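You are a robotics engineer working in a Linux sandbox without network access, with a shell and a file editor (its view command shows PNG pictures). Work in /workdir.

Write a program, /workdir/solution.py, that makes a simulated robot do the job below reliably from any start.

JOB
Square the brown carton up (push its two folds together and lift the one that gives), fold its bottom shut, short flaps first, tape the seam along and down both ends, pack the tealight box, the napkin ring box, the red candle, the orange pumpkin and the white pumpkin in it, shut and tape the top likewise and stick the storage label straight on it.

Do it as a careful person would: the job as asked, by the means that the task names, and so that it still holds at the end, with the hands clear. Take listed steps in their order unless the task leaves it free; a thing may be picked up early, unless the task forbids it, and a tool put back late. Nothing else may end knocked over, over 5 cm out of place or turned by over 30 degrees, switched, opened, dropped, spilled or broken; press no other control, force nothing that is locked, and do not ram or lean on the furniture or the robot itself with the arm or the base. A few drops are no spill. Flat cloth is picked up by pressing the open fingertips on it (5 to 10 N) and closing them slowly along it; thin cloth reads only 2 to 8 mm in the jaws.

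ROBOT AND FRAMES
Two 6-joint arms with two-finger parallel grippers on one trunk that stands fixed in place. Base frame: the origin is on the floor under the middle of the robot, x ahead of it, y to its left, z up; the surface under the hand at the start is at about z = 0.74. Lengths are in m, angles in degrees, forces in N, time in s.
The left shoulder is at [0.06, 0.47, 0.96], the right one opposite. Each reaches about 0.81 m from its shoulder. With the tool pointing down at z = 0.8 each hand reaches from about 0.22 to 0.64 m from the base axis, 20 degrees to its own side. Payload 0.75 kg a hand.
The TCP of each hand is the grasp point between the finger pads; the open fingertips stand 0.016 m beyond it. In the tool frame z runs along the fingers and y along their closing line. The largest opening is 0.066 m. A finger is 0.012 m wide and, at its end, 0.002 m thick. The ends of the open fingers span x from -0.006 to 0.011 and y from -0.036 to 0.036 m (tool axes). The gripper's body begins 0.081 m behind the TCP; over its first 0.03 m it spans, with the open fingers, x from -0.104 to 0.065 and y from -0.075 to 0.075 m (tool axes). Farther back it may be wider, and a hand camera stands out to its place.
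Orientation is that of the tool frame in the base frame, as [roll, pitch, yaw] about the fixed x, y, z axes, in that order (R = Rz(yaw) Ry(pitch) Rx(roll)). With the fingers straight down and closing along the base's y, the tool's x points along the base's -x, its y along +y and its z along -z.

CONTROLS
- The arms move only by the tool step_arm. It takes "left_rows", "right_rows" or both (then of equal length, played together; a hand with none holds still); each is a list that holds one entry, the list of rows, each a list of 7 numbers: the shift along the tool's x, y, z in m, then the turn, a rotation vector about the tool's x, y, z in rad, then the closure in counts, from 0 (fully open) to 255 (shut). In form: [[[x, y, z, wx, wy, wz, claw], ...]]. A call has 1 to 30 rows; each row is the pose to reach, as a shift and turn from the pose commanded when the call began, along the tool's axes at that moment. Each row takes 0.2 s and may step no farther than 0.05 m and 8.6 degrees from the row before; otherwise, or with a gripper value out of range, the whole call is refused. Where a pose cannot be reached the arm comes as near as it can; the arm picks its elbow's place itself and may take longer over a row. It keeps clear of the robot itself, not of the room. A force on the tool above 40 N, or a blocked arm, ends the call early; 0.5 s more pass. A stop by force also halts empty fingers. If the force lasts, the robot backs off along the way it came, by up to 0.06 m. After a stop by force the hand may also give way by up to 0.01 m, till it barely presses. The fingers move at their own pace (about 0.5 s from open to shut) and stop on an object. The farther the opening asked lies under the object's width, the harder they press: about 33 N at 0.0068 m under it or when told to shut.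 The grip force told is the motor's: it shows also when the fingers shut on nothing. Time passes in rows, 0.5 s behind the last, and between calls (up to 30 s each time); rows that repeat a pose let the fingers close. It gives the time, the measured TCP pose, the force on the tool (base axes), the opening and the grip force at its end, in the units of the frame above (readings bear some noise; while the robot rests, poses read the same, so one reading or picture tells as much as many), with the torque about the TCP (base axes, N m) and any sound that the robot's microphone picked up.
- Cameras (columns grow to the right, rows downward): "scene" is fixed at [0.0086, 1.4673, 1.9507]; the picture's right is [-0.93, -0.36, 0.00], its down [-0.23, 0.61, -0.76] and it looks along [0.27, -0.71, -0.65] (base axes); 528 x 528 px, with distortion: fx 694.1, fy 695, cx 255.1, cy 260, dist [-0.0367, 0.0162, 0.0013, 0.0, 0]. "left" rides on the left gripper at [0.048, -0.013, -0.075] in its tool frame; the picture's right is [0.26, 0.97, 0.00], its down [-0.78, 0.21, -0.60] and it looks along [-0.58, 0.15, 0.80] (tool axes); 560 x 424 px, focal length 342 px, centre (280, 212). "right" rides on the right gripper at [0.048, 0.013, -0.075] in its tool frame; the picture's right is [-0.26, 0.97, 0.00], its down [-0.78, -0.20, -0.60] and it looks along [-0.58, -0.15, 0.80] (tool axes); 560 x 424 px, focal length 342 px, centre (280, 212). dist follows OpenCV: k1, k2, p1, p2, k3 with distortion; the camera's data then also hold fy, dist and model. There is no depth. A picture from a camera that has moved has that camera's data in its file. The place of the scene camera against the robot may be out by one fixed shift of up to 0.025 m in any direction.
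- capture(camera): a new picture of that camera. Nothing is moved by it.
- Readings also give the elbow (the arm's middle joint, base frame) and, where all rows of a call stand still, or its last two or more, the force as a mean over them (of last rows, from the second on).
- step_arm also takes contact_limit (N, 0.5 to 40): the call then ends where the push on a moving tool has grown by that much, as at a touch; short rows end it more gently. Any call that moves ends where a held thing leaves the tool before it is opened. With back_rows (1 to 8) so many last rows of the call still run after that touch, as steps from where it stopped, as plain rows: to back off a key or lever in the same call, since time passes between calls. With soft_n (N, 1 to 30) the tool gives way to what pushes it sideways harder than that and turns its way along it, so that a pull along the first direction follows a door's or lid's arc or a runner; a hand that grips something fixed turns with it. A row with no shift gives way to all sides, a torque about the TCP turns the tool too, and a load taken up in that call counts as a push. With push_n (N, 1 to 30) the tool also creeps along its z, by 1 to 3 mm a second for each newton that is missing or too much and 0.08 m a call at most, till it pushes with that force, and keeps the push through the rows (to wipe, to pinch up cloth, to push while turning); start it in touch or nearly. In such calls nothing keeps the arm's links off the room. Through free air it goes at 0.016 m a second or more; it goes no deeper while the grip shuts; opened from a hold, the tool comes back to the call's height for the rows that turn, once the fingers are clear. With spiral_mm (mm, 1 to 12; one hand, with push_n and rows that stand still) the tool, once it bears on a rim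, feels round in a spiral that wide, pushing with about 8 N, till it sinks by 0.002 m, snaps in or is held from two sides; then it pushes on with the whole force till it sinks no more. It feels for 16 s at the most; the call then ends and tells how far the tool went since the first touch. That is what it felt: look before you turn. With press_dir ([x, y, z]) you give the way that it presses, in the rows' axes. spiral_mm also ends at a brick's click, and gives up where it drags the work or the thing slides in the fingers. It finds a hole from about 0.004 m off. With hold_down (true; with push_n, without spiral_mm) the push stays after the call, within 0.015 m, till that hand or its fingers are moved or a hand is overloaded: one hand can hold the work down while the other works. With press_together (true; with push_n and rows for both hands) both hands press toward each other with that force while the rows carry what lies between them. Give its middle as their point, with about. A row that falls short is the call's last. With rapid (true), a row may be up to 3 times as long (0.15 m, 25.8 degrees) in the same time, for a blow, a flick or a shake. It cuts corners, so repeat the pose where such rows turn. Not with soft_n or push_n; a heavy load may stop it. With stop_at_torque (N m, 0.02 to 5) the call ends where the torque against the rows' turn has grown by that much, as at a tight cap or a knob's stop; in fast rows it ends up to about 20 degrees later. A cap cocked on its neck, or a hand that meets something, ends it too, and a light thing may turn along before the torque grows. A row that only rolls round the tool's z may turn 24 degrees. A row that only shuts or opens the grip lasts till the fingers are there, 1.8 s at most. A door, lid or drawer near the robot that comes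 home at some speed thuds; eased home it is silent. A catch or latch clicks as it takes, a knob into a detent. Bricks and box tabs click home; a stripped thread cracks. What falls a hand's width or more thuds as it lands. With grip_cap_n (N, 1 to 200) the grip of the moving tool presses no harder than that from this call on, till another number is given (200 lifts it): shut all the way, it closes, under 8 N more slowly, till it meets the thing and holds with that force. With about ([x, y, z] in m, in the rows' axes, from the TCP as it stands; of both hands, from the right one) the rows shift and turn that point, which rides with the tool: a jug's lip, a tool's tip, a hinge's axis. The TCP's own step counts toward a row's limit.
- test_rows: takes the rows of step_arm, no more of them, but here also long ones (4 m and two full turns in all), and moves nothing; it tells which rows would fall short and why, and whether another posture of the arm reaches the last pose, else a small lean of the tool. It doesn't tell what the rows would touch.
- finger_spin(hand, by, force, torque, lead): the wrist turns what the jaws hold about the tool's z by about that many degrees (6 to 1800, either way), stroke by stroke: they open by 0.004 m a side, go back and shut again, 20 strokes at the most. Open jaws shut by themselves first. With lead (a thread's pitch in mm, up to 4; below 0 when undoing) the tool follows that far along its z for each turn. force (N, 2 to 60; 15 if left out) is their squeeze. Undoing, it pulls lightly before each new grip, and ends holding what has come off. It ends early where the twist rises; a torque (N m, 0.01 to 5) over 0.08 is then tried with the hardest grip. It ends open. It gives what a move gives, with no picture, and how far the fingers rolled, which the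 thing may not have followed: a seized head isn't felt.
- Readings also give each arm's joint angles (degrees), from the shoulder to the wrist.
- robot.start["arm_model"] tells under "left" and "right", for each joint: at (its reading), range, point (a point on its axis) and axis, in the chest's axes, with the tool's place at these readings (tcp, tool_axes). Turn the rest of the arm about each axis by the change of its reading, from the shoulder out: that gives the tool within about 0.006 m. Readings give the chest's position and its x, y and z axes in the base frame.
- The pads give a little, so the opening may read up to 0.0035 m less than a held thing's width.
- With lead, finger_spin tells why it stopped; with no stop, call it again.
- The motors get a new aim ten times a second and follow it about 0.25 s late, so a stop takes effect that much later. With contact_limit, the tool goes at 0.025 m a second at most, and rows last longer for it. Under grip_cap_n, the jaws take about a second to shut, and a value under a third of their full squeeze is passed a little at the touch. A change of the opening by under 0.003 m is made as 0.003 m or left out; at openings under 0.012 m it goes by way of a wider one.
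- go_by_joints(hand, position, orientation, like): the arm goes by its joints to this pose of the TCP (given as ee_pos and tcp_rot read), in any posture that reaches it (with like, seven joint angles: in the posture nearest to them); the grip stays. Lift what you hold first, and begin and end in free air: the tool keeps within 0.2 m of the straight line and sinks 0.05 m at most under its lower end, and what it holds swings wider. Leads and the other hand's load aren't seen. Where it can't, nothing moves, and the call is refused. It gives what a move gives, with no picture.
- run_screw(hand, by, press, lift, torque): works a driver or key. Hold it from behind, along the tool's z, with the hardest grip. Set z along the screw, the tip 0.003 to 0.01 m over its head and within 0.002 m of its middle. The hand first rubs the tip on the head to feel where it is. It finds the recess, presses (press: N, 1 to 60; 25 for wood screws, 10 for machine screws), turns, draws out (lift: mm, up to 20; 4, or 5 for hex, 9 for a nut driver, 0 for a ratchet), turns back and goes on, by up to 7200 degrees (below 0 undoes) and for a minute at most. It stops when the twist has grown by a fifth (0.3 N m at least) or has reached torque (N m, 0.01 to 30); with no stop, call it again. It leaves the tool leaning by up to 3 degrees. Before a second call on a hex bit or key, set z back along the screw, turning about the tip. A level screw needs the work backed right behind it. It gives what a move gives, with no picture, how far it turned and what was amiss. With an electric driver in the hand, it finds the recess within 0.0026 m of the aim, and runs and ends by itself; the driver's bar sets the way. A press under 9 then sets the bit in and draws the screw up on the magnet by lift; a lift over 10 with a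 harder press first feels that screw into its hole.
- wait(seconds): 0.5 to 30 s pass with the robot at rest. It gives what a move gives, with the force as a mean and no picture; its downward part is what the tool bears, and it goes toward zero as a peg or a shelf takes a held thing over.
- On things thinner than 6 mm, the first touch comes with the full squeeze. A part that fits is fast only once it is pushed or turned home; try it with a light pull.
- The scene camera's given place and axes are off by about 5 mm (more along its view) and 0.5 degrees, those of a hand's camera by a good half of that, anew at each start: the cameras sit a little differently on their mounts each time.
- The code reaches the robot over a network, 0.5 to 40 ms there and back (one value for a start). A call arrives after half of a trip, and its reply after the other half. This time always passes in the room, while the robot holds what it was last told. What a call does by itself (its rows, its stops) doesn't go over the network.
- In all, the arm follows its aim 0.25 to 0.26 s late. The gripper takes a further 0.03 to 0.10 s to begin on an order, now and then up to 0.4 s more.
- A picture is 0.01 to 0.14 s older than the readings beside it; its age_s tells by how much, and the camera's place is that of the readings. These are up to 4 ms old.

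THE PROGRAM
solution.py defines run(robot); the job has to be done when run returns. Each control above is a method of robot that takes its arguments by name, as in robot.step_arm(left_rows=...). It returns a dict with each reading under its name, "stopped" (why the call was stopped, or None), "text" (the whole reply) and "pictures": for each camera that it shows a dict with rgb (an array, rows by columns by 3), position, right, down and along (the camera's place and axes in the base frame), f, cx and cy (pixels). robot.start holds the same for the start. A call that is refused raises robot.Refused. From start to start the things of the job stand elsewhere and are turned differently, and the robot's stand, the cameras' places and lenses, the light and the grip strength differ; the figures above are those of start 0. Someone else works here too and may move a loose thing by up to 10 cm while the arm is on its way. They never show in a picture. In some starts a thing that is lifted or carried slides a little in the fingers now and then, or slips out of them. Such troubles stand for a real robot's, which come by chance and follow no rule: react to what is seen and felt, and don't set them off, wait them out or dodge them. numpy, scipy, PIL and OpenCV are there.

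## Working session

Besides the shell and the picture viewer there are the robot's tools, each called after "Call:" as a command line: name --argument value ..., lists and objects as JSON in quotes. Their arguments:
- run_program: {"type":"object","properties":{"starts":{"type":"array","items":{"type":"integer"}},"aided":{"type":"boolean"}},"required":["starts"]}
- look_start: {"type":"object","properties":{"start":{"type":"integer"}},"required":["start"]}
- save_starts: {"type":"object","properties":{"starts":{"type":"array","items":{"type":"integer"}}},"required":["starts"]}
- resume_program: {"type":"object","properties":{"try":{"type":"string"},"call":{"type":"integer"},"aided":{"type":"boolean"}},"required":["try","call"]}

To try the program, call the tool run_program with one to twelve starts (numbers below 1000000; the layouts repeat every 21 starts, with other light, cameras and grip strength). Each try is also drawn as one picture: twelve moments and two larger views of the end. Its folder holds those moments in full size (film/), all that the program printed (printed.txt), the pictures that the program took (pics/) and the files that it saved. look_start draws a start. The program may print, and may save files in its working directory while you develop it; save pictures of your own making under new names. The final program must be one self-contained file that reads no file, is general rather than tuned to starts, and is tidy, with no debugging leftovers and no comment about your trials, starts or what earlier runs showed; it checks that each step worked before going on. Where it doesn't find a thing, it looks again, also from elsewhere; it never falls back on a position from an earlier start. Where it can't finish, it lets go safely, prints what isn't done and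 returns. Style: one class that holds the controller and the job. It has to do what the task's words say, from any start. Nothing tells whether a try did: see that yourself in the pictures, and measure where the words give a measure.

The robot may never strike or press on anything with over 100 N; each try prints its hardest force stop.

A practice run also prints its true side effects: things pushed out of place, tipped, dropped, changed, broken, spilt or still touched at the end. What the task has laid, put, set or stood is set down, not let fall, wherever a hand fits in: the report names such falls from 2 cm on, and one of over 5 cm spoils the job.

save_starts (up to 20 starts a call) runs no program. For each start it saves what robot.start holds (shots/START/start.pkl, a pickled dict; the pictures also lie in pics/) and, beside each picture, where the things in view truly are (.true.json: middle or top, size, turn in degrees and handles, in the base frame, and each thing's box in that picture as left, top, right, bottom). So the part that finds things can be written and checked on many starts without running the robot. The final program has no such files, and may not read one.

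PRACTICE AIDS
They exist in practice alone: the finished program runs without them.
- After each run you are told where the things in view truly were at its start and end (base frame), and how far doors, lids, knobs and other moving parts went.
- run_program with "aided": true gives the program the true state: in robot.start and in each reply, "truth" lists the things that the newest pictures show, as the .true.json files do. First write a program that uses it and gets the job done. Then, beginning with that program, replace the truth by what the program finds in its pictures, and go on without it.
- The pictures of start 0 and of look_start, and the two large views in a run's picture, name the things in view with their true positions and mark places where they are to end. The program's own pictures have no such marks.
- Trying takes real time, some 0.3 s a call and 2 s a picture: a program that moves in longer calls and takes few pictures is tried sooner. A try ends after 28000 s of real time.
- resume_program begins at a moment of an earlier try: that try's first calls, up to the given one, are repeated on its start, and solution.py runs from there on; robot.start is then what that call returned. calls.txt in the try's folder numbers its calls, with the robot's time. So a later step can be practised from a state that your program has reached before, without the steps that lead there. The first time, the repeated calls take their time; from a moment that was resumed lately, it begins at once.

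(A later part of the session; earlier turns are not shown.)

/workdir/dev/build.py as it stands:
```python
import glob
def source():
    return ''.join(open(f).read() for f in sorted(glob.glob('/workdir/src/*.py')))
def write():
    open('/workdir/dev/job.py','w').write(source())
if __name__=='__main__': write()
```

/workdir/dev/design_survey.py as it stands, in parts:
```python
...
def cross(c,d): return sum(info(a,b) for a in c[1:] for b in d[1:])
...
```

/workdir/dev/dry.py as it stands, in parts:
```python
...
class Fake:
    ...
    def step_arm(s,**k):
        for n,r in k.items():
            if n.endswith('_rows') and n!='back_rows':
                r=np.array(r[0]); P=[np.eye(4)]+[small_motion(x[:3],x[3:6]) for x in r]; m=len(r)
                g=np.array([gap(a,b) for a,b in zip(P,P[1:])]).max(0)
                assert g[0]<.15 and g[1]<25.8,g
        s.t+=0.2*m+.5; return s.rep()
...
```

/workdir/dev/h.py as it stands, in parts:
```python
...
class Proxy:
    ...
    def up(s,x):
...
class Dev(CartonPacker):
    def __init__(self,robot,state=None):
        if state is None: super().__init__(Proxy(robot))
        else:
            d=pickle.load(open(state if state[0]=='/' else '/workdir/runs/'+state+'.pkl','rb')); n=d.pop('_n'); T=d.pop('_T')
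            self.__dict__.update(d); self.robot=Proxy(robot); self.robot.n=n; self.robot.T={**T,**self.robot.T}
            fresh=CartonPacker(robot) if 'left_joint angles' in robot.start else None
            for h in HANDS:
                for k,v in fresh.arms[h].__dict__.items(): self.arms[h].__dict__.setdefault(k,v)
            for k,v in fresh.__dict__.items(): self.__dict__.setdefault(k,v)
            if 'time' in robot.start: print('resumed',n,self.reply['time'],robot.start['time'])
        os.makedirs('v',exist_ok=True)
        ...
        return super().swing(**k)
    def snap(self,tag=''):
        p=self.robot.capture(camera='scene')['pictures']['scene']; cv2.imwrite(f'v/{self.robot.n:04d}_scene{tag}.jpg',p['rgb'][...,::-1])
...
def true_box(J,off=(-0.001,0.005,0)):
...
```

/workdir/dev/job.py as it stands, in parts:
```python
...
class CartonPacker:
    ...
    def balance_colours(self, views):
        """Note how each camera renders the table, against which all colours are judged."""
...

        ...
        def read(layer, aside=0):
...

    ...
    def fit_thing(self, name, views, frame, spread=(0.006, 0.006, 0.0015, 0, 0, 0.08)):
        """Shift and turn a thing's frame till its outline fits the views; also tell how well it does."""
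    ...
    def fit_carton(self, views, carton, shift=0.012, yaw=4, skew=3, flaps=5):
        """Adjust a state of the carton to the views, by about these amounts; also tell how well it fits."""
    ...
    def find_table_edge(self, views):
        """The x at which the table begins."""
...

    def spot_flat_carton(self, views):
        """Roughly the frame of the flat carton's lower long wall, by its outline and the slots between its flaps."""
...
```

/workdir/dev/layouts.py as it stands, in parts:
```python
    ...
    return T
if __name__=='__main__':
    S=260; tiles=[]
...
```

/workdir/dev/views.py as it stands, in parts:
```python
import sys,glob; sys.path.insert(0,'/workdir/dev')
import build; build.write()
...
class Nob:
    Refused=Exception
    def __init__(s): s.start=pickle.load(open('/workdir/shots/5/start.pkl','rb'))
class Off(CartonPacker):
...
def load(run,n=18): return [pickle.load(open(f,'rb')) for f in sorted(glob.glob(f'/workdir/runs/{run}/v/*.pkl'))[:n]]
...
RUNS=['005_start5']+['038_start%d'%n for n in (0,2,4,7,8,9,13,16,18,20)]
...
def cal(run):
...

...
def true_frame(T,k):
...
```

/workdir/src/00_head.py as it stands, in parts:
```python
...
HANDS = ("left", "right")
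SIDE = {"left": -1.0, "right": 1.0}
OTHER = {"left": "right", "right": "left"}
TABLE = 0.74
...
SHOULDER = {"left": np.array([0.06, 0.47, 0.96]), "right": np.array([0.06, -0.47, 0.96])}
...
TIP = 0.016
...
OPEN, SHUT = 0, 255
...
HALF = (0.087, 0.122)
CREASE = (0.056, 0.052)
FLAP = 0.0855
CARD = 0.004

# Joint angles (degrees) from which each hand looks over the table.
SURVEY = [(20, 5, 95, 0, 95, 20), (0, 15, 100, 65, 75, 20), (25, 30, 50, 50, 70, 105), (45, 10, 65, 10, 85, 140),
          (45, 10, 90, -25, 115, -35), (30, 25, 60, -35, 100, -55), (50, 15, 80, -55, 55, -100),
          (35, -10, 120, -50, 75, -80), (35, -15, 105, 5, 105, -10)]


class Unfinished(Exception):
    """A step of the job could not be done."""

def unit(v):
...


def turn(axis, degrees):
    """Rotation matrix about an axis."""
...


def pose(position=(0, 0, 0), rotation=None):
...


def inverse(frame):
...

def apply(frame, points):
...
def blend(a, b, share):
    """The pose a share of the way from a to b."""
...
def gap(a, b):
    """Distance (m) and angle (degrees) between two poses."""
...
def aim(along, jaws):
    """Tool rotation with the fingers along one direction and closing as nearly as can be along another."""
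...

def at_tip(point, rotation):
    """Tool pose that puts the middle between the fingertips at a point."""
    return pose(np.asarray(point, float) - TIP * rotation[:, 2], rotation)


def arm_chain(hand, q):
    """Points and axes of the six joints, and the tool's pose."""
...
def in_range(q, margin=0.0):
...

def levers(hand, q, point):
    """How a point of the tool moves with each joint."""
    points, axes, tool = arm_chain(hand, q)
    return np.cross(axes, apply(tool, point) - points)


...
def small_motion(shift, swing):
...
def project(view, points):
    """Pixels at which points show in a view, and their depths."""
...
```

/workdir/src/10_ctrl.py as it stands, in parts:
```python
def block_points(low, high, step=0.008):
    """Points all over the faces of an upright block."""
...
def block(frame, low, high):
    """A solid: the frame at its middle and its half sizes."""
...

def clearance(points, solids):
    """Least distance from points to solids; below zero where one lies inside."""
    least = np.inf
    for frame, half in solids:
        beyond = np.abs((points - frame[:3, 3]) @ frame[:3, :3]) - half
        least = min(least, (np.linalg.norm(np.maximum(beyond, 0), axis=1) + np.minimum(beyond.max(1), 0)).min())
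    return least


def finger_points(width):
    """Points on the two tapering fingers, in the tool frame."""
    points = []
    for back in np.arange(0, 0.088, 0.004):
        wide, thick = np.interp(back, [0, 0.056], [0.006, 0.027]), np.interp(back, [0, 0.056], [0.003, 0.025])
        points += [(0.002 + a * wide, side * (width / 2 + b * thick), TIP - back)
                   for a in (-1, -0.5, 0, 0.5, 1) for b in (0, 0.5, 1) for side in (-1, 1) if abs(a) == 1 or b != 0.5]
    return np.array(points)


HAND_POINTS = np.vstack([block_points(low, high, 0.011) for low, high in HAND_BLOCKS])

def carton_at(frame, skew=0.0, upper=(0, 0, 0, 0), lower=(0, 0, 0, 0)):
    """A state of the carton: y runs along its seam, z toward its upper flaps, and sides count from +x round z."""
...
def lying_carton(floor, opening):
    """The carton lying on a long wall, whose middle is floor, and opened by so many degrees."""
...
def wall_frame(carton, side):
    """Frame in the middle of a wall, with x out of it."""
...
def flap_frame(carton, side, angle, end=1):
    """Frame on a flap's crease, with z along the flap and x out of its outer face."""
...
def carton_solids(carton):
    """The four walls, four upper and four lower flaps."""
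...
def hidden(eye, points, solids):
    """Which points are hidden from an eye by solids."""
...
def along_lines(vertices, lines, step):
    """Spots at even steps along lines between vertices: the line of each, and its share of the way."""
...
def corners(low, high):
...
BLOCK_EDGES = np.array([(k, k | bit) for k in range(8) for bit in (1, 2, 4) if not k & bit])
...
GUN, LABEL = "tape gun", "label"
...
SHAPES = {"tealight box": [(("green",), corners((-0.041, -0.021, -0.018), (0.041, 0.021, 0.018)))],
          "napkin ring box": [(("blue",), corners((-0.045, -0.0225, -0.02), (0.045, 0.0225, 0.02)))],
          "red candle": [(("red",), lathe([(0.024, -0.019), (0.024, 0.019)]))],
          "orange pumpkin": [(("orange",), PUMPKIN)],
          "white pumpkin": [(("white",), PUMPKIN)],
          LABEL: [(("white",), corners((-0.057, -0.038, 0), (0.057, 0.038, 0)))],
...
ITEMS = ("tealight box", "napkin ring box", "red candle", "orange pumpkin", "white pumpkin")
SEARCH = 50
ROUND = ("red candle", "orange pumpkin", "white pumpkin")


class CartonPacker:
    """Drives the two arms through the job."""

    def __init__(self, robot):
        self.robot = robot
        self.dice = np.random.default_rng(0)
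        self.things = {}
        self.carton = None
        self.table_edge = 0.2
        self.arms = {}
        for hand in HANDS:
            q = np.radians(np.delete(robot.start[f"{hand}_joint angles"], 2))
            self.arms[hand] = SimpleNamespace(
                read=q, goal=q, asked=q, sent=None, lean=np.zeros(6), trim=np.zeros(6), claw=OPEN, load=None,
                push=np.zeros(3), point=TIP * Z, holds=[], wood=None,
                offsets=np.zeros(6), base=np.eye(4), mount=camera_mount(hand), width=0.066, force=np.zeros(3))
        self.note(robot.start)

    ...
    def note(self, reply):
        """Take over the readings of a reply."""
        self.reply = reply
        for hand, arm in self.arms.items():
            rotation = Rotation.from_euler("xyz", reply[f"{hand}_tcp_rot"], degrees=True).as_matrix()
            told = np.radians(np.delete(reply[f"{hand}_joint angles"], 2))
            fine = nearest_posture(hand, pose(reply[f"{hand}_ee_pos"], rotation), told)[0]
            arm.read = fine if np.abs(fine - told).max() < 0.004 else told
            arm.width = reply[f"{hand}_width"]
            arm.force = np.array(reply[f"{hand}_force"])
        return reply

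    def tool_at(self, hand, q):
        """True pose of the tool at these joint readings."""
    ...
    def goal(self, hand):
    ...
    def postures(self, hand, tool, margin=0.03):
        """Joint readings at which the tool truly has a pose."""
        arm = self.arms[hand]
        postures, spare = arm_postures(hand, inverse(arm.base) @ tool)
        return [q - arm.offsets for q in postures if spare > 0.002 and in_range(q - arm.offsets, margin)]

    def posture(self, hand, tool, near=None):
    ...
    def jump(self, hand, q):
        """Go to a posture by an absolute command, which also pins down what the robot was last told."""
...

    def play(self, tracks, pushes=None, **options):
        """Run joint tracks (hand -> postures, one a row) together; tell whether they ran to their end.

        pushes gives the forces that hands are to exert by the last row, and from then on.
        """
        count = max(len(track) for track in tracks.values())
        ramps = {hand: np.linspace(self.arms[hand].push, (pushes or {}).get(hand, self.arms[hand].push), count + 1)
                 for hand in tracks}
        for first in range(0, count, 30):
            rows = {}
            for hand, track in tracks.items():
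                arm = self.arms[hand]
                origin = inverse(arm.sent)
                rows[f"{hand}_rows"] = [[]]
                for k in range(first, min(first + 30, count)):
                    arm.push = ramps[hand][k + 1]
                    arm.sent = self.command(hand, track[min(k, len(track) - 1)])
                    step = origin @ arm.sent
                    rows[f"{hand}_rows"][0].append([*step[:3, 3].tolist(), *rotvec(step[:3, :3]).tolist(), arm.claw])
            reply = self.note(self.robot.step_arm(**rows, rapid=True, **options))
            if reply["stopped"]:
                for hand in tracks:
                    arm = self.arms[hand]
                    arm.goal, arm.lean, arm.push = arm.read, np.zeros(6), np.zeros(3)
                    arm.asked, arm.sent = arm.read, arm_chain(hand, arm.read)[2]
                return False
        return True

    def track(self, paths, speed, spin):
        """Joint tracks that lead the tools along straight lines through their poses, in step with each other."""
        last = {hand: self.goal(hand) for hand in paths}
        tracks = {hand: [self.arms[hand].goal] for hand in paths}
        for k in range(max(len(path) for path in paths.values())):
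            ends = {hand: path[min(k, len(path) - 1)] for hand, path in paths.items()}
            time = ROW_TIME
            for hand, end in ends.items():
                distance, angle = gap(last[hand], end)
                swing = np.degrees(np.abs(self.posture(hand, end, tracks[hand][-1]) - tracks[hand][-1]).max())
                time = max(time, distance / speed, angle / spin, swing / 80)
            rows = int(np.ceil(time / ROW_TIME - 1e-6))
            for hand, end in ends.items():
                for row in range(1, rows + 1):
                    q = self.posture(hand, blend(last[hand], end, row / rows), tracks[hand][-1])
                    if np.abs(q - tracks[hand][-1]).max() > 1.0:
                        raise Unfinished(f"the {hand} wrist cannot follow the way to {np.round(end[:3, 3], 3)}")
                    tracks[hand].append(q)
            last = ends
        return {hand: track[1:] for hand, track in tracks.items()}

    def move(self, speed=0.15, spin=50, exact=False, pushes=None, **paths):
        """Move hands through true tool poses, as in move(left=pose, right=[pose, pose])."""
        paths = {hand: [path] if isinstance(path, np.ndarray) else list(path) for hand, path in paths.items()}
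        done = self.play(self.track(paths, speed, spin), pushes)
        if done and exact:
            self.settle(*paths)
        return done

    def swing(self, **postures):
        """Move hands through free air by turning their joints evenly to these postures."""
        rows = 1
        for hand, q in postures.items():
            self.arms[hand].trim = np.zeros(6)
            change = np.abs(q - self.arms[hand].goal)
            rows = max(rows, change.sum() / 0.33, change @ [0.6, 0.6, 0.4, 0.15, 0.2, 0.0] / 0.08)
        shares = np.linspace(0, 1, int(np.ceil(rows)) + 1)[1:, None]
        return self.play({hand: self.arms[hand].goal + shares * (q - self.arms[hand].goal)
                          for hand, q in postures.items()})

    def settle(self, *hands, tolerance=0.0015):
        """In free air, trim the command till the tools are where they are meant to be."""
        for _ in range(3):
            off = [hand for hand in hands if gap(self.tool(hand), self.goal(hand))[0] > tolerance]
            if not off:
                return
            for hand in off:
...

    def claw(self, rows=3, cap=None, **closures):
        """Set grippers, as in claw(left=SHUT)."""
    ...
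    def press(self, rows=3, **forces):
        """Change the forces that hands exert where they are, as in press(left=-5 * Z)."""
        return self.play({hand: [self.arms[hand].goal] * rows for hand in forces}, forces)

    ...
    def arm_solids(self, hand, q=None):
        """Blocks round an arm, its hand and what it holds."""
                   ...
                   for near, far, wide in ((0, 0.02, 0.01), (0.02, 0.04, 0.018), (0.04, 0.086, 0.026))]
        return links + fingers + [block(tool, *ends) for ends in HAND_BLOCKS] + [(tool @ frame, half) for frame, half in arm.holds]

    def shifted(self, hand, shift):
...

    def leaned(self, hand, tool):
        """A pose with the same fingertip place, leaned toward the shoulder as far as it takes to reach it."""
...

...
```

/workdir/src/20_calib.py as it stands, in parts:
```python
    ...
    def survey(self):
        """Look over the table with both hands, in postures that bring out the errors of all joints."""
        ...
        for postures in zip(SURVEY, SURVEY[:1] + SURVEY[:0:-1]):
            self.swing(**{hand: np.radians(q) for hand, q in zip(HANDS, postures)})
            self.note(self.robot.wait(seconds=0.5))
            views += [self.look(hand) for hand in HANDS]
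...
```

```bash
cd /workdir
python3 - <<'E'
s=open('/workdir/src/10_ctrl.py').read()
a=s.index('def clearance'); b=s.index('def finger_points')
s=s[:a]+'''def clearance(points, solids, enough=0.05):
    """Least distance from points to solids, up to what is enough; below zero where a point lies inside one.

    A solid with only two half sizes is an upright cylinder.
    """
    least = enough
    low, high = points.min(0), points.max(0)
    for frame, half in solids:
        if np.linalg.norm(np.clip(frame[:3, 3], low, high) - frame[:3, 3]) > np.linalg.norm(half) + max(least, 0):
            continue
        local = (points - frame[:3, 3]) @ frame[:3, :3]
        if len(half) == 2:
            local = np.column_stack([np.hypot(local[:, 0], local[:, 1]), local[:, 2]])
        beyond = np.abs(local) - half
        beyond = beyond[(beyond < least).all(1)]
        if len(beyond):
            least = min(least, (np.linalg.norm(np.maximum(beyond, 0), axis=1) + np.minimum(beyond.max(1), 0)).min())
    return least


'''+s[b:]
a=s.index('def finger_points'); b=s.index('HAND_POINTS =')
s=s[:a]+'''def finger_points(width):
    """Points on the two tapering fingers, in the tool frame."""
    back, across, outer, side = np.reshape(np.meshgrid(np.arange(0, 0.088, 0.007), (-1, 0, 1), (0, 1), (-1, 1)), (4, -1))
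    wide, thick = np.interp(back, [0, 0.056], [0.006, 0.027]), np.interp(back, [0, 0.056], [0.003, 0.025])
    return np.column_stack([0.002 + across * wide, side * (width / 2 + outer * thick), TIP - back])


'''+s[b:]
s=s.replace('block_points(low, high, 0.011) for','block_points(low, high, 0.016) for')
s=s.replace('''ROUND = ("red candle", "orange pumpkin", "white pumpkin")
''','''ROUND = ("red candle", "orange pumpkin", "white pumpkin")
ROLLER, ROLLER_RADIUS = np.array([0.243, -0.032, 0.0]), 0.012


def thing_solids(name, frame):
    """Solids round a loose thing."""
    solids = []
    for _, points in SHAPES[name]:
        middle, half = block(frame, points.min(0), points.max(0))
        solids.append((middle, half if len(points) == 8 else half[1:]))
    if name == GUN:
        solids[1] = block(frame, [0.17, -0.03, -0.028], [0.225, 0.02, 0.025])
        solids.append((frame @ pose([0.236, -0.026, 0]), np.array([0.021, 0.028])))
    return solids
''')
a=s.index('    def play('); b=s.index('    def track(')
p=s[a:b].replace('together; tell whether they ran to their end.','together.').replace('                return False\n        return True\n','                raise Unfinished(f"a move was stopped: {reply[\'stopped\']}")\n')
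s=s[:a]+p+s[b:]
s=s.replace('''        done = self.play(self.track(paths, speed, spin), pushes)
        if done and exact:
            self.settle(*paths)
        return done
''','''        self.play(self.track(paths, speed, spin), pushes)
        if exact:
            self.settle(*paths)
''')
a=s.index('    def swing('); b=s.index('    def settle(')
s=s[:a]+'''    def swing(self, **routes):
        """Move hands through free air by turning their joints evenly from posture to posture."""
        tracks = {}
        for hand, route in routes.items():
            arm = self.arms[hand]
            arm.trim, arm.push = np.zeros(6), np.zeros(3)
            tracks[hand] = stages([arm.goal, *route], 0.5 if arm.holds else 1.0)
        self.play(tracks)

'''+s[b:]
s=s.replace('        return self.play({hand: [self.arms[hand].goal] * rows for hand in forces}','        self.play({hand: [self.arms[hand].goal] * rows for hand in forces}')
s=s.replace('        self.reply = reply\n','        self.reply = reply\n        self.heard += " ".join(line for line in reply["text"].splitlines() if line.startswith("heard"))\n')
s=s.replace('        self.things = {}\n','        self.things = {}\n        self.fixtures = [block(np.eye(4), [-0.3, -0.62, 0], [0.17, 0.62, 0.86]), block(np.eye(4), [0, -1, 0], [1.2, 1, TABLE])]\n        self.heard = ""\n')
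s=s.replace("+ [(tool @ frame, half) for frame, half in arm.holds]","+ (\n            thing_solids(arm.holds, tool @ arm.grip) if arm.holds else [])").replace("holds=[], wood=None,","holds=None, grip=None, wood=None,")
a=s.index('    def leaned(')
s=s[:a]+'''    def pause(self, seconds):
        self.note(self.robot.wait(seconds=seconds))

    def tip(self, hand):
        """Where a hand's working point is."""
        return apply(self.tool(hand), self.arms[hand].point)
'''
open('/workdir/src/10_ctrl.py','w').write(s)
s=open('/workdir/src/00_head.py').read()
s=s.replace('def levers(','''def stages(route, pace):
    """Postures in even steps along a route of postures, without its first."""
    steps = []
    for start, end in zip(route, route[1:]):
        change = np.abs(end - start)
        count = max(change.sum() / 0.33, change @ [0.6, 0.6, 0.4, 0.15, 0.2, 0.0] / 0.08) / pace
        steps += list(np.linspace(start, end, int(count) + 2)[1:])
    return steps


def levers(''')
s=s.replace('''def at_tip(point, rotation):
    """Tool pose that puts the middle between the fingertips at a point."""
    return pose(np.asarray(point, float) - TIP * rotation[:, 2], rotation)''','''def at_tip(point, rotation, tip=TIP * Z):
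    """Tool pose that puts the middle between the fingertips, or another spot of the tool, at a point."""
    return pose(np.asarray(point, float) - rotation @ tip, rotation)''')
s=s.replace('# Joint angles (degrees) from which each hand looks over the table.\n','# Joint angles (degrees) at which a hand rests, and from which it looks over the table.\nREST = (10, -15, 105, 0, 90, 10)\n')
open('/workdir/src/00_head.py','w').write(s)
s=open('/workdir/src/20_calib.py').read()
s=s.replace("{hand: np.radians(q) for hand, q","{hand: [np.radians(q)] for hand, q").replace("self.note(self.robot.wait(seconds=0.5))","self.pause(0.5)")
open('/workdir/src/20_calib.py','w').write(s)
E
cat > src/15_plan.py <<'E'

    # ---------------------------------------------------------------- planning moves

    def room(self, *without):
        """Solids of the furniture, the loose things and the carton, but for those named."""
        solids = [] if "table" in without else [block(np.eye(4), [0, -1, 0], [1.2, 1, TABLE])]
        solids += self.fixtures
        for name, frame in self.things.items():
            if name not in without:
                solids += thing_solids(name, frame)
        return solids + ([] if "carton" in without or not self.carton else carton_solids(self.carton))

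    def margin(self, hand, q, solids, width=0.066, laden=True):
        """How far an arm, its hand and what it holds keep from solids in a posture."""
        arm = self.arms[hand]
        joints, tool = arm_chain(hand, q + arm.offsets)[0], self.tool_at(hand, q)
        points = [apply(tool, HAND_POINTS), apply(tool, finger_points(width))]
        if arm.holds and laden:
            points += [apply(frame, block_points(-half[[0, -2, -1]], half[[0, -2, -1]], 0.025))
                       for frame, half in thing_solids(arm.holds, tool @ arm.grip)]
        return min(clearance(np.vstack(points), solids), clearance(np.linspace(joints[2], joints[3], 12), solids, 0.09) - 0.04)

    def route(self, hand, target):
        """Postures by way of which an arm gets to a target posture clear of everything."""
        start = self.arms[hand].goal
        behind = block(pose([0.69, 0.1, TABLE], turn(Y, 38)), [0, -0.45, 0.12], [0.2, 0.45, 0.45])
        groups = [self.room(), self.arm_solids(OTHER[hand]), [behind]]
        needs = [min(0.03, self.margin(hand, start, solids), self.margin(hand, target, solids)) - 0.004 for solids in groups]
        for tried in range(400):
            pulls = self.dice.uniform(0, min(1.0, 0.15 + tried / 30), (2, 1)) * [self.dice.uniform(), 1, 1, 0, 0, 0]
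            ends = np.array([start, target])
            vias = ends + pulls * (np.radians([5, -25, 80, 0, 0, 0]) - ends) + self.dice.normal(0, min(0.6, tried / 100), (2, 6))
            route = [*vias, target] if tried else [target]
            steps = stages([start, *route], 0.4)
            if all(in_range(q, 0.01) and q[2] > 0.25 for q in route) and all(
                    self.margin(hand, q, solids) > need for q in self.dice.permutation(steps) for solids, need in zip(groups, needs)):
                return route
        raise Unfinished(f"the {hand} arm finds no free way")

    def travel(self, hand, q):
        self.swing(**{hand: self.route(hand, q)})

    def follow(self, hand, q, path):
        """Postures along a path of poses, beginning with q at the first; None if the arm cannot follow."""
        chain = [q]
        for start, end in zip(path, path[1:]):
            distance, angle = gap(start, end)
            steps = int(max(distance / 0.03, angle / 10)) + 1
            for step in range(1, steps + 1):
                found = [q for q in self.postures(hand, blend(start, end, step / steps)) if np.abs(q - chain[-1]).max() < 0.6]
                if not found:
                    return None
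                chain.append(found[0])
        return chain

    def best(self, hand, path_of, options, solids, width=0.066, enough=0.015):
        """The option whose path a hand can follow with most room, the earlier ones being preferred.

        Gives the option, the posture to begin in and the room; None if there is no path to follow.
        """
        best, top = None, -np.inf
        for rank, option in enumerate(options):
            liking = -0.005 * rank / len(options)
            if top > enough + liking - 1e-4:
                break
            path = path_of(*option)
            if not all(self.postures(hand, tool) for tool in path):
                continue
            for q in self.postures(hand, path[0]):
                chain = self.follow(hand, q, path)
                if chain:
                    room = min(self.margin(hand, step, solids, width, False) for step in chain)
                    merit = min(room, enough) + liking - 1e-6 * np.abs(q - self.arms[hand].goal).sum()
                    if merit > top:
                        best, top = SimpleNamespace(option=option, path=path, posture=q, room=room), merit
        return best

    def plan(self, hand, path_of, options=((),), solids=(), width=0.066):
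        """Like best, where the job cannot go on without a path."""
        found = self.best(hand, path_of, options, solids, width)
        if found is None or found.room < -0.012:
            raise Unfinished(f"the {hand} hand has no {'room' if found else 'reach'} for its {path_of.__name__}")
        self.say("plan", hand, path_of.__name__, found.option, round(found.room * 1e3))
        return found

    def begin(self, hand, path_of, options=((),), solids=(), width=0.066):
        """Plan a path and bring the hand to its beginning."""
        found = self.plan(hand, path_of, options, solids, width)
        self.travel(hand, found.posture)
        return found

    def rest(self, *hands):
        for hand in hands:
            self.travel(hand, np.radians(REST))

    def aim_camera(self, hand, target, bearing=0, slope=55, distance=0.35):
        """Bring a hand's camera to face a target, from a bearing beside the way to its shoulder."""
        arm = self.arms[hand]
        home = unit((SHOULDER[hand] - target) * [1, 1, 0])
        solids = self.room() + self.arm_solids(OTHER[hand])
        choices = []
        for aside, lower, farther, roll in itertools.product((0, -20, 20, -40, 40), (0, -12, 12), (0, 0.06), range(0, 360, 45)):
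            way = turn(Z, bearing + aside) @ turn(np.cross(home, Z), slope - lower) @ home
            tool = pose(target + (distance + farther) * way, aim(-way, home) @ turn(Z, roll)) @ inverse(arm.mount)
            choices += [(np.abs(q - arm.goal).sum() + abs(aside) / 8 + abs(lower) / 6 + 30 * farther, q)
                        for q in self.postures(hand, tool, 0.1)]
        for _, q in sorted(choices, key=lambda choice: choice[0]):
            if self.margin(hand, q, solids) > 0.035:
                return self.travel(hand, q)
        raise Unfinished(f"the {hand} camera cannot be brought to face {np.round(target, 2)}")

    def view_of(self, hand, target, *where):
        self.aim_camera(hand, target, *where)
        self.pause(0.5)
        return self.look(hand)
E
sed -i 's|self.fixtures = \[block(np.eye(4), \[-0.3, -0.62, 0\], \[0.17, 0.62, 0.86\]), .*|self.fixtures = [block(np.eye(4), [-0.3, -0.62, 0], [0.15, 0.62, 0.85])]|; s|if spare > 0.002 and in_range|if spare > margin / 5 and in_range|' src/10_ctrl.py
cat > src/40_carton.py <<'E'

    # ---------------------------------------------------------------- the carton

    def see_carton(self, hands=HANDS, **doubts):
        """Look at the carton from two sides and bring its state up to date."""
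        middle = self.carton.frame[:3, 3]
        for bearings in ((-35, 25), (25, -25)):
            views = [self.view_of(hand, middle + 0.02 * Z, bearing, 50, 0.37) for hand, bearing in zip(hands, bearings)]
            carton, quality = self.fit_carton(views, self.carton, **doubts)
            if quality < GOOD_FIT:
                for dx, dy in itertools.product(np.linspace(-0.1, 0.1, 6), repeat=2):
                    moved = carton_at(pose([dx, dy, 0]) @ self.carton.frame, self.carton.skew, self.carton.upper, self.carton.lower)
                    carton, quality = max((carton, quality), self.fit_carton(views, moved, **{**doubts, "shift": 0.015, "yaw": 8}),
                                          key=lambda fit: fit[1])
            carton, quality = self.fit_carton(views, carton, **{**doubts, "shift": 0.003, "yaw": 1})
            self.report_carton(carton, quality, views)
            if quality > FAIR_FIT:
                self.carton = carton
                return views
        raise Unfinished("the carton is not as it should be")

    def floor(self):
        """Frame on the table under the lower wall of the lying carton."""
        return self.carton.frame @ inverse(lying_carton(np.eye(4), self.carton.skew + 90).frame)

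    @staticmethod
    def at_fold(floor, hand, point, lean=0):
        """Pose of a hand at a fold: the left bears on it with both fingertips, the right with one."""
        rotation = turn(X, -24 - lean) @ aim(-Z, X) if hand == "left" else turn(X, 18 + lean) @ aim(-Z, Y)
        return floor @ at_tip(point, rotation, FOLD_TIP[hand])

    def plan_folds(self, floor):
        """Where along its folds the hands have most room to take the flat carton: that place, and their plans."""
        def reach_down(hand, along):
            return [self.at_fold(floor, hand, [along, FOLD[hand] - SIDE[hand] * 0.011, height]) for height in (0.1, 0)]

        found = []
        for along in (0, 0.02, -0.02, 0.04, -0.04):
            plans = {hand: self.best(hand, reach_down, [(hand, along * share)], self.room("table", "carton"))
                     for hand, share in zip(HANDS, (0.4, 1))}
            if all(plans.values()):
                found.append((min(0.008, *[plan.room for plan in plans.values()]) - abs(along) / 20, plans))
        return max(found, key=lambda entry: entry[0], default=(-1, None))

    def make_room(self):
        """Slide the flat carton a little if there is no room for the fingers beside its folds."""
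        floor = self.floor()
        if self.plan_folds(floor)[0] > 0.001:
            return
        outline = block_points([-0.142, FOLD["right"], 0.01], [0.142, FOLD["left"], 0.01], 0.02)
        best = (-np.inf, None)
        for dx, dy, yaw in itertools.product((0, -0.03, 0.03), np.arange(-0.06, 0.061, 0.02), (0, -12, 12)):
            moved = floor @ pose([dx, dy - 0.085, 0], turn(Z, yaw)) @ pose([0, 0.085, 0])
            effort = (np.hypot(dx, dy) + abs(yaw) / 300) / 25
            if (0.008 - effort > best[0] and apply(moved, -0.085 * Y)[0] > self.table_edge + 0.1
                    and clearance(apply(moved, outline), self.room("table", "carton")) > 0.004):
                best = max(best, (self.plan_folds(moved)[0] - effort, moved), key=lambda entry: entry[0])
        if best[0] < self.plan_folds(floor)[0]:
            return

        def slide(hand):
            spot = [0, -0.085 - 0.14 * SIDE[hand], 0.012]
            touch = at_tip(spot, turn(X, 25 * SIDE[hand]) @ aim(-Z, -SIDE[hand] * X))
            return [pose(0.06 * Z) @ floor @ touch, floor @ touch, best[1] @ touch, pose(0.06 * Z) @ best[1] @ touch]

        paths = {hand: self.begin(hand, slide, [(hand,)]).path for hand in HANDS}
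        for stage, force in ((1, 0), (1, 5), (2, 5), (2, 0), (3, 0)):
            self.move(0.04, pushes={hand: -force * Z for hand in HANDS}, **{hand: paths[hand][stage] for hand in HANDS})
        self.carton = lying_carton(best[1], 2)
        self.see_carton(skew=0, flaps=0)

    def square_up(self):
        """Push the folds together, lift the right one and bend the walls past square, so that they stay so."""
        self.see_carton(flaps=0)
        self.make_room()
        floor = self.floor()
        plans = self.plan_folds(floor)[1]
        if not plans:
            raise Unfinished("the carton's folds are out of reach")
        along = {hand: plans[hand].option[1] for hand in HANDS}
        table = {hand: 0.0 for hand in HANDS}

        def place(hand, y, z, lean=0):
            return self.at_fold(floor, hand, [along[hand], y, table[hand] + z], lean)

        def beside(out, *heights):
            return {hand: place(hand, FOLD[hand] - SIDE[hand] * out, z) for hand, z in zip(HANDS, heights)}

        def squeeze(force):
            return {hand: SIDE[hand] * force * floor[:3, 1] for hand in HANDS}

        def bend(force, *stations):
            paths = {hand: [] for hand in HANDS}
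            for opening, tilt, corner in stations:
                left = corner * Y + turn(X, tilt) @ [0, 0.24, 0] + Z * min(0.005, tilt / 1000 - 0.003)
                right = corner * Y - turn(X, tilt - opening) @ [0, 0.171, 0] + 0.004 * Z
                paths["left"].append(place("left", *left[1:], tilt / 3))
                paths["right"].append(place("right", *right[1:], tilt * 0.9))
            self.move(0.05, pushes=squeeze(force), **paths)
            self.st("bend")
            return np.linalg.norm(left - right) - np.linalg.norm((self.tip("left") - self.tip("right")) @ floor[:3, 1:3])

        for hand in HANDS:
            self.arms[hand].point = FOLD_TIP[hand]
            self.travel(hand, plans[hand].posture)
        self.move(exact=True, **beside(0.011, 0.02, 0.02))
        self.move(0.02, **beside(0.011, -0.006, -0.006))
        self.press(left=-2 * Z, right=-2 * Z)
        table = {hand: self.tip(hand)[2] - floor[2, 3] for hand in HANDS}
        self.say("table", table)
        for height, force in ((0.009, 12), (0.007, 15), (0.011, 15), (0.005, 18)):
            self.move(0.02, exact=True, pushes=squeeze(0), **beside(0.011, 0.003, height))
            self.move(0.02, **beside(-0.001, -0.003, height))
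            self.press(**squeeze(4))
            self.st("pinch")
            self.move(0.03, **beside(-0.001, -0.003, height + 0.018))
            self.press(6, **squeeze(force))
            self.st("squeeze")
            bend(6, (13, 0, -0.12))
            if abs(bend(3, (20, 0, -0.12), (30, 0, -0.12), (42, 0, -0.12))) < 0.012:
                break
            self.move(0.05, pushes=squeeze(0), **beside(0.015, 0.003, 0.04))
        else:
            raise Unfinished("the carton's fold does not give")
        bend(3, (55, 0, -0.12), (62, 10, -0.118), (70, 25, -0.11), (80, 32, -0.1), (90, 40, -0.09), (105, 48, -0.07),
             (120, 54, -0.05), (132, 59, -0.034))
        self.pause(4)
        bend(1.5, (125, 50, -0.05), (115, 40, -0.07), (105, 25, -0.09))
        bend(0.5, (97, 10, -0.1), (88, 8, -0.1))
        self.move(0.05, pushes=squeeze(0), left=self.shifted("left", floor[:3, :3] @ [0, 0.05, 0.07]),
                  right=self.shifted("right", floor[:3, :3] @ [0, -0.08, 0.01]))
        self.carton = lying_carton(floor @ pose(0.01 * Y), 88)
        self.see_carton(skew=8, flaps=0)
        if abs(self.carton.skew) > 25:
            raise Unfinished("the carton does not stay square")

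    def work_place(self):
        """Where on the table the standing carton is clear of things and within both hands' reach."""
        outline = block_points([-0.09, -0.125, 0.03], [0.09, 0.125, 0.03], 0.02)
        solids = self.room("table", "carton")

        def cost(place):
            x, y, yaw = place
            left, right = [np.hypot(x - SHOULDER[hand][0], y - SHOULDER[hand][1]) for hand in HANDS]
            room = clearance(apply(pose([x, y, TABLE], turn(Z, yaw)), outline), solids)
            beyond = [left - 0.595, right - 0.545 - 0.0025 * (yaw - 30), 1.5 * (0.045 - room),
                      max(self.table_edge + 0.125, 0.35) - x]
            return (np.maximum(beyond, 0) ** 2).sum() + 1e-6 * (yaw - 30) ** 2 + 1e-3 * ((x - 0.38) ** 2 + (y + 0.02) ** 2)

        x, y, yaw = min(itertools.product(np.arange(0.32, 0.48, 0.01), np.arange(-0.12, 0.14, 0.01), range(20, 55, 5)), key=cost)
        self.say("work place", x, y, yaw, np.sqrt(cost((x, y, yaw))))
        return pose([x, y, TABLE], turn(Z, yaw))

    def carry_carton(self, frames, side, height, leans):
        """Clamp the carton by its end walls between the open fingertips and lead it through frames.

        The hands' large camera mounts face a side of the carton; the fingertips bear at a height
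        along its z; leans lists, for each choice, how far a hand leans to that side in each frame.
        """
        def clamp(hand, *angles):
            wall = inverse(self.carton.frame) @ wall_frame(self.carton, 2 + int(SIDE[hand]))
            out, poses = wall[:3, 0], []
            jaws = unit(np.cross(out, side))
            for frame, angle in zip(frames, angles):
                poses.append(frame @ at_tip(apply(wall, [CARD / 2 + 0.001, 0, height]), turn(jaws, angle) @ aim(-out, jaws)))
            return [poses[0] @ pose(-0.035 * Z), *poses, poses[-1] @ pose(-0.035 * Z)]

        def squeeze(frame, force):
            return {hand: SIDE[hand] * force * frame[:3, 1] for hand in HANDS}

        paths = {}
        for hand in HANDS:
            self.arms[hand].point = TIP * Z
            paths[hand] = self.begin(hand, clamp, [(hand, *angles) for angles in leans], self.room("carton")).path
        self.settle(*HANDS)
        self.move(0.04, **{hand: paths[hand][1] for hand in HANDS})
        self.press(**squeeze(frames[0], 7))
        self.st("clamp")
        if abs(np.linalg.norm(self.tip("left") - self.tip("right")) - 2 * HALF[1] - CARD) > 0.015:
            raise Unfinished("the carton is not between the hands")
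        for stage, frame in enumerate(frames[1:], 2):
            self.move(0.08 if frame is not frames[-1] else 0.04, 30, pushes=squeeze(frame, 7), **{hand: paths[hand][stage] for hand in HANDS})
            self.st("carry")
        self.press(**squeeze(frames[-1], 0))
        self.move(0.05, **{hand: paths[hand][-1] for hand in HANDS})

    def stand_up(self):
        """Stand the lying carton at the work place with its bottom up."""
        start, end = self.carton.frame, self.work_place() @ pose((CREASE[0] + FLAP) * Z)
        lifted, over = [pose((TABLE + 0.195 - frame[2, 3]) * Z) @ frame for frame in (start, end)]
        self.carry_carton([start, lifted, blend(lifted, over, 0.5), over, end], X, 0.008,
                          [(30, 25, 10 + last / 2, last, last) for last in (0, -12, 12, -25, 25)])
        self.carton.frame = end

    def turn_over(self):
        """Turn the carton over about its seam and set it down on its taped bottom."""
        self.see_carton(skew=1, flaps=0)
        start, end = self.carton.frame, self.work_place() @ pose((CREASE[0] + CARD / 2) * Z)
        lifted, over = [pose((TABLE + 0.2 - frame[2, 3]) * Z) @ frame for frame in (start, end)]
        frames = [start] + [blend(lifted, over, share) @ pose(rotation=turn(Y, self.flip_way * 180 * share)) for share in np.linspace(0, 1, 5)]
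        self.carry_carton(frames + [end @ pose(rotation=turn(Y, 180))], -Z, -0.02,
                          [(-30, -20, half - 10, half, half + 10, 20, last) for last in (28, 34) for half in (0, -12, 12, -22, 22)])
        self.carton = carton_at(end, lower=(90, 90, 90, 90))

    def fold_short_flaps(self):
        """Fold both short flaps at once, well past level, so that they stay nearly shut."""
        self.see_carton(skew=6)
        for _ in range(3):
            square = carton_at(self.carton.frame @ pose(rotation=turn(Z, self.carton.skew / 2)))

            def fold(hand, extra):
                side = 2 + int(SIDE[hand])
                axes, first = wall_frame(square, side)[:3, :3], self.carton.upper[side] - 14
                path = [at_tip(apply(flap_frame(square, side, angle), [0.0055, 0, np.interp(angle, [45, 133], [0.06, 0.045])]),
                               axes @ turn(Y, np.interp(angle, [20, 90, 133], [45 + extra, 30 + extra, 22 + extra / 2])) @ aim(-Z, -Y))
                        for angle in np.linspace(first, 133, 8)]
                return [pose(0.03 * axes[:, 0] + 0.03 * Z) @ path[0], *path, pose(0.1 * Z) @ path[-1] @ pose(rotation=turn(Y, -15))]

            paths = {}
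            for hand in HANDS:
                self.arms[hand].point = TIP * Z
                paths[hand] = self.begin(hand, fold, [(hand, extra) for extra in (0, 10, 20)]).path
            self.move(0.08, exact=True, **{hand: paths[hand][1] for hand in HANDS})
            self.move(0.045, **{hand: paths[hand][2:-1] for hand in HANDS})
            self.pause(6)
            self.st("short held")
            self.move(0.08, **{hand: paths[hand][-1] for hand in HANDS})
            self.carton = carton_at(square.frame, 0, (0, 78, 0, 78), self.carton.lower)
            self.see_carton(flaps=(3, 10, 3, 10))
            if self.carton.upper[1::2].min() > 65:
                return
        raise Unfinished("the short flaps do not stay down")

    def fold_long_flaps(self):
        """Hold the short flaps down with one hand and fold the long ones over them by pressing on their corners."""
        carton = self.carton

        def wedge(lean):
            return [carton.frame @ at_tip([x, 0, CREASE[1] + z], turn(X, lean) @ turn(Y, tilt) @ aim(-Z, Y))
                    for x, z, tilt in ((-0.03, 0.125, -35), (0.002, 0.06, -18), (0.002, 0.03, -12), (0.002, -0.017, -10))]

        def on_corner(hand, side, skew, roll, angle, above=0.0):
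            end = -SIDE[hand]
            corner = apply(inverse(carton.frame) @ flap_frame(carton, side, angle), FLAP * Z) + [0, 0.118 * end, above + 0.002]
            rotation = turn(Z, skew) @ turn(X, 18 * end) @ aim(-end * Y, -roll * Z)
            return carton.frame @ at_tip(corner, rotation, FINGER_BACK * [1, roll, 1])

        def press(hand, side, *how):
            first = carton.upper[side]
            return [on_corner(hand, side, *how, angle, above) for angle, above in ((first, 0.04), (first, 0), (60, 0), (89, 0), (50, 0.04))]

        def prepare(hand, side):
            self.arms[hand].claw = 250
            options = [(hand, side, skew, -SIDE[hand]) for skew in (0, -15, 15, -30, 30)]
            how = self.begin(hand, press, options, self.room("carton"), 0).option
            self.arms[hand].point = FINGER_BACK * [1, how[3], 1]
            return lambda angle, above=0.0: on_corner(*how, angle, above)

        def down(angle):
            return -(5 + angle / 18) * Z

        leans = [(lean,) for lean in (0, 4, -4)]
        second = "right" if self.best("right", wedge, leans, ()) else "left"
        first = OTHER[second]
        hold = self.begin(second, wedge, leans).path
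        far = prepare(first, 0)
        self.move(0.08, exact=True, **{first: far(carton.upper[0], 0.008), second: hold[1:3]})
        self.move(0.04, **{second: hold[3]})
        self.st("wedge")
        for angle in (0, 15, 30, 45):
            self.move(0.03, pushes={first: down(angle)}, **{first: far(angle)})
        self.st("far 45")
        self.move(0.08, **{second: hold[2::-1]})
        self.move(0.04, pushes={first: down(89)}, **{first: [far(angle) for angle in (60, 75, 89)]})
        self.st("far 89")
        carton.upper[0] = 89
        near = prepare(second, 2)
        self.move(0.08, exact=True, **{second: near(carton.upper[2], 0.008)})
        for angle in (0, 15, 30, 45, 60, 75, 89):
            self.move(0.04, pushes={second: down(angle), first: -min(10, (95 - angle) / 4) * Z},
                      **{second: near(angle), first: far(min(89, 145 - angle))})
            self.st("near")
        self.pause(6)
        self.move(0.08, pushes={hand: 0 * Z for hand in HANDS}, **{first: far(50, 0.04), second: [near(70), near(50, 0.04)]})
        for hand in HANDS:
            self.arms[hand].point = TIP * Z
        self.move(**{hand: self.goal(hand) @ pose(-0.05 * Z) for hand in HANDS})
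        self.claw(left=OPEN, right=OPEN)
        carton.upper[:] = 50, 88, 50, 88
        self.see_carton(skew=1, flaps=(10, 2, 10, 2))
        if self.carton.upper[::2].min() < 30:
            raise Unfinished("the long flaps do not stay folded")
E
cat > src/90_job.py <<'E'

    # ---------------------------------------------------------------- the job

    def take_stock(self, views=None):
        """Calibrate the arms and find everything on the table."""
        views = views or self.survey()
        self.balance_colours(views)
        self.table_edge = self.find_table_edge(views)
        self.carton = self.fit_carton(views, lying_carton(self.spot_flat_carton(views), 2), 0.004, 1, 0, 0)[0]
        for name in (GUN, LABEL) + ITEMS:
            self.things[name] = self.fit_thing(name, views, self.spot(name, views)[0])[0]
        self.fixtures.append(block(self.things[LABEL], [-0.034, -0.061, -0.075], [0.086, 0.061, 0]))
E
python3 - <<'E'
s=open('/workdir/src/00_head.py').read()
s=s.replace('CARD = 0.004\n','''CARD = 0.004

# The folds of the flat carton, from the middle of its lower long wall, and the spots of the hands that bear on them.
FOLD = {"left": 0.12, "right": -0.29}
FOLD_TIP = {"left": np.array([-0.005, 0.0, TIP]), "right": np.array([0.002, -0.033, TIP])}
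FINGER_BACK = np.array([0.002, 0.015, TIP - 0.03])

# Shares of a model's edges that are found in the pictures when it fits well, and at the least.
GOOD_FIT, FAIR_FIT = 0.3, 0.2
''')
open('/workdir/src/00_head.py','w').write(s)
s=open('/workdir/dev/h.py').read()
a=s.index('    def swing('); b=s.index('    def snap')
s=s[:a]+'''    def report_carton(self,c,q,views):
        T=self.robot.T; e=''
        if 'left wall' in T and 'right wall' in T:
            B=true_box(self,0); e='err %s y%.1f'%(((c.frame-B)[:3,3]*1e3).round(),(np.degrees(np.arctan2(-c.frame[0,1],c.frame[1,1])-np.arctan2(B[1,0],B[0,0]))+90)%180-90)
        self.say('carton q%.2f'%q,e,'skew %.1f'%c.skew,c.upper.round()); self.st('',''); pickle.dump((self.carton,c,[v.n for v in views]),open(f'v/{self.robot.n:04d}.fit','wb'))
        for v in views: cv2.imwrite(f'v/{v.n:04d}_fit.jpg',draw(v,carton_solids(c)))
'''+s[b:]
s=s.replace("self.robot.T={**T,**self.robot.T}","self.robot.T={**T,**self.robot.T}; self.heard=''")
s+='''
def draw(v,solids):
    im=np.ascontiguousarray(v.rgb[...,::-1]); im[~v.clear]//=2
    P=np.vstack([apply(f,corners(-h,h)) for f,h in solids]); l,t=along_lines(P,np.vstack([BLOCK_EDGES+k for k in range(0,len(P),8)]),.006)
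    S=P[l[:,0]]*(1-t)+P[l[:,1]]*t
    for c,r in project(v,S[~hidden(v.frame[:3,3],S,solids)])[0].round().astype(int):
        if 0<=c<560 and 0<=r<424: im[r,c]=(255,255,0)
    return im
'''
open('/workdir/dev/h.py','w').write(s)
E
cat > dev/sim.py <<'E'
"""kinematic run of job steps with ideal perception: sim.py [-v] layouts... ; STEPS env = comma list"""
import sys,os,io,contextlib,traceback; sys.path.insert(0,'/workdir/dev')
from views import *
class Fake:
    class Refused(Exception): pass
    def __init__(s): s.start=pickle.load(open('/workdir/shots/5/start.pkl','rb')); s.t=0; s.n=0
    def rep(s):
        s.n+=1; d=dict(time=s.t,stopped=None,text='heard: rip snap')
        for k,a in s.J.arms.items():
            T=arm_chain(k,a.goal)[2]
            d.update({k+'_ee_pos':T[:3,3],k+'_tcp_rot':Rotation.from_matrix(T[:3,:3]).as_euler('xyz',degrees=True),k+'_joint angles':np.degrees(np.insert(a.goal,2,0)),k+'_width':max(0.066*(1-a.claw/255),getattr(s.J,'fake_width',0) if a.claw==255 else 0),k+'_force':np.zeros(3)})
        return d
    def step_arm(s,**k):
        for n,r in k.items():
            if n.endswith('_rows') and n!='back_rows':
                r=np.array(r[0]); P=[np.eye(4)]+[small_motion(x[:3],x[3:6]) for x in r]; m=len(r)
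                g=np.array([gap(a,b) for a,b in zip(P,P[1:])]).max(0)
                assert g[0]<.15 and g[1]<25.8,g
        s.t+=0.2*m+.5; return s.rep()
    def wait(s,seconds): s.t+=seconds; return s.rep()
    def go_by_joints(s,**k): return s.rep()
class Sim(CartonPacker):
    def __init__(s,L):
        R=Fake(); R.J=s; super().__init__(R); s.worst={}
        for h in HANDS: s.jump(h,np.radians(SURVEY[0]))
        s.table_edge=L['edge']; s.carton=lying_carton(L['flat'],2); s.things={k:L[k] for k in SHAPES}
        s.fixtures.append(block(s.things[LABEL], [-0.034, -0.061, -0.075], [0.086, 0.061, 0])); s.gun_home=L[GUN]
    def say(s,*a):
        print(*[round(float(x),3) if isinstance(x,(float,np.floating)) else x for x in a])
        if a[0]=='plan' and a[4]<4: s.worst[a[2]]=min(a[4],s.worst.get(a[2],99))
        if a[0]=='work place': s.worst['wp']='%.2f,%.2f,%d'%a[1:4]
    def st(s,*a): pass
    def see_carton(s,hands=HANDS,**k):
        for h,b in zip(hands,(-35,25)): s.aim_camera(h,s.carton.frame[:3,3]+.02*Z,b,50,.37)
        return []
    def look(s,h): return None
    def play(s,tracks,*a,**k):
        super().play(tracks,*a,**k)
        m=s.margin('left',s.arms['left'].goal,s.arm_solids('right'),s.arms['left'].width)
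        if m<.004: print('ARMS',round(m*1e3)); s.worst['arms_'+s.step]=min(round(m*1e3),s.worst.get('arms_'+s.step,99))
exec(open('/workdir/dev/sim_stubs.py').read())
def layout(n):
    f=f'/workdir/dev/cal/layout{n}.pkl'
    if not os.path.exists(f):
        J,V,T=cal([r for r in RUNS if r.endswith(f'start{n}')][0]); L={k:true_frame(T,k) for k in list(SHAPES)+['flat']}; L[GUN]=L[GUN]@pose(-.006*X); L['edge']=J.find_table_edge(V); pickle.dump(L,open(f,'wb'))
    return pickle.load(open(f,'rb'))
def one(n):
    out=io.StringIO(); t=time.time(); J=Sim(layout(n)); res='ok'
    with contextlib.redirect_stdout(out):
        try:
            for J.step in os.environ.get('STEPS',ALL).split(';'): print('##',J.step); eval('J.'+J.step+('' if '(' in J.step else '()'))
        except Unfinished as e: res=f'FAIL {J.step}: {e}'; traceback.print_exc(-3,file=out)
    return (out.getvalue() if '-v' in sys.argv else '')+f'{n} {res} t={J.robot.t:.0f} calls={J.robot.n} cpu={time.time()-t:.0f} {J.worst}'
if __name__=='__main__':
    from multiprocessing import Pool
    for r in Pool(2).imap(one,[int(a) for a in sys.argv[1:] if a[0]!='-'] or [int(r.split('start')[1]) for r in RUNS]): print(r)
E
cat > dev/sim_stubs.py <<'E'
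ALL='square_up;stand_up;fold_short_flaps;fold_long_flaps;shut;turn_over;fold_short_flaps;fold_long_flaps'
Sim.flip_way=int(os.environ.get('WAY',1))
def shut(s): s.carton.upper[:]=90
Sim.shut=shut
E
export OMP_NUM_THREADS=1; python3 dev/sim.py
```

```text
5 FAIL fold_short_flaps: the right hand has no reach for its fold t=96 calls=47 cpu=6 {'wp': '0.39,-0.03,40'}
0 FAIL square_up: the right hand cannot reach [0.444 0.128 0.94 ] t=34 calls=19 cpu=2 {}
2 FAIL square_up: the left hand has no reach for its slide t=5 calls=4 cpu=3 {}
4 ok t=274 calls=122 cpu=9 {'wp': '0.38,-0.03,30'}
7 FAIL turn_over: the left hand has no reach for its clamp t=166 calls=81 cpu=7 {'wp': '0.39,-0.02,35'}
8 ok t=278 calls=130 cpu=9 {'wp': '0.36,-0.05,25'}
9 FAIL turn_over: the left hand has no reach for its clamp t=150 calls=71 cpu=6 {'wp': '0.39,-0.02,35'}
13 ok t=263 calls=120 cpu=7 {'wp': '0.38,-0.03,30'}
16 FAIL turn_over: the left hand has no reach for its clamp t=152 calls=71 cpu=7 {'wp': '0.34,0.04,40'}
18 FAIL turn_over: the left hand has no reach for its clamp t=148 calls=71 cpu=6 {'wp': '0.37,-0.04,30'}
20 ok t=267 calls=122 cpu=8 {'wp': '0.38,-0.03,30'}
```

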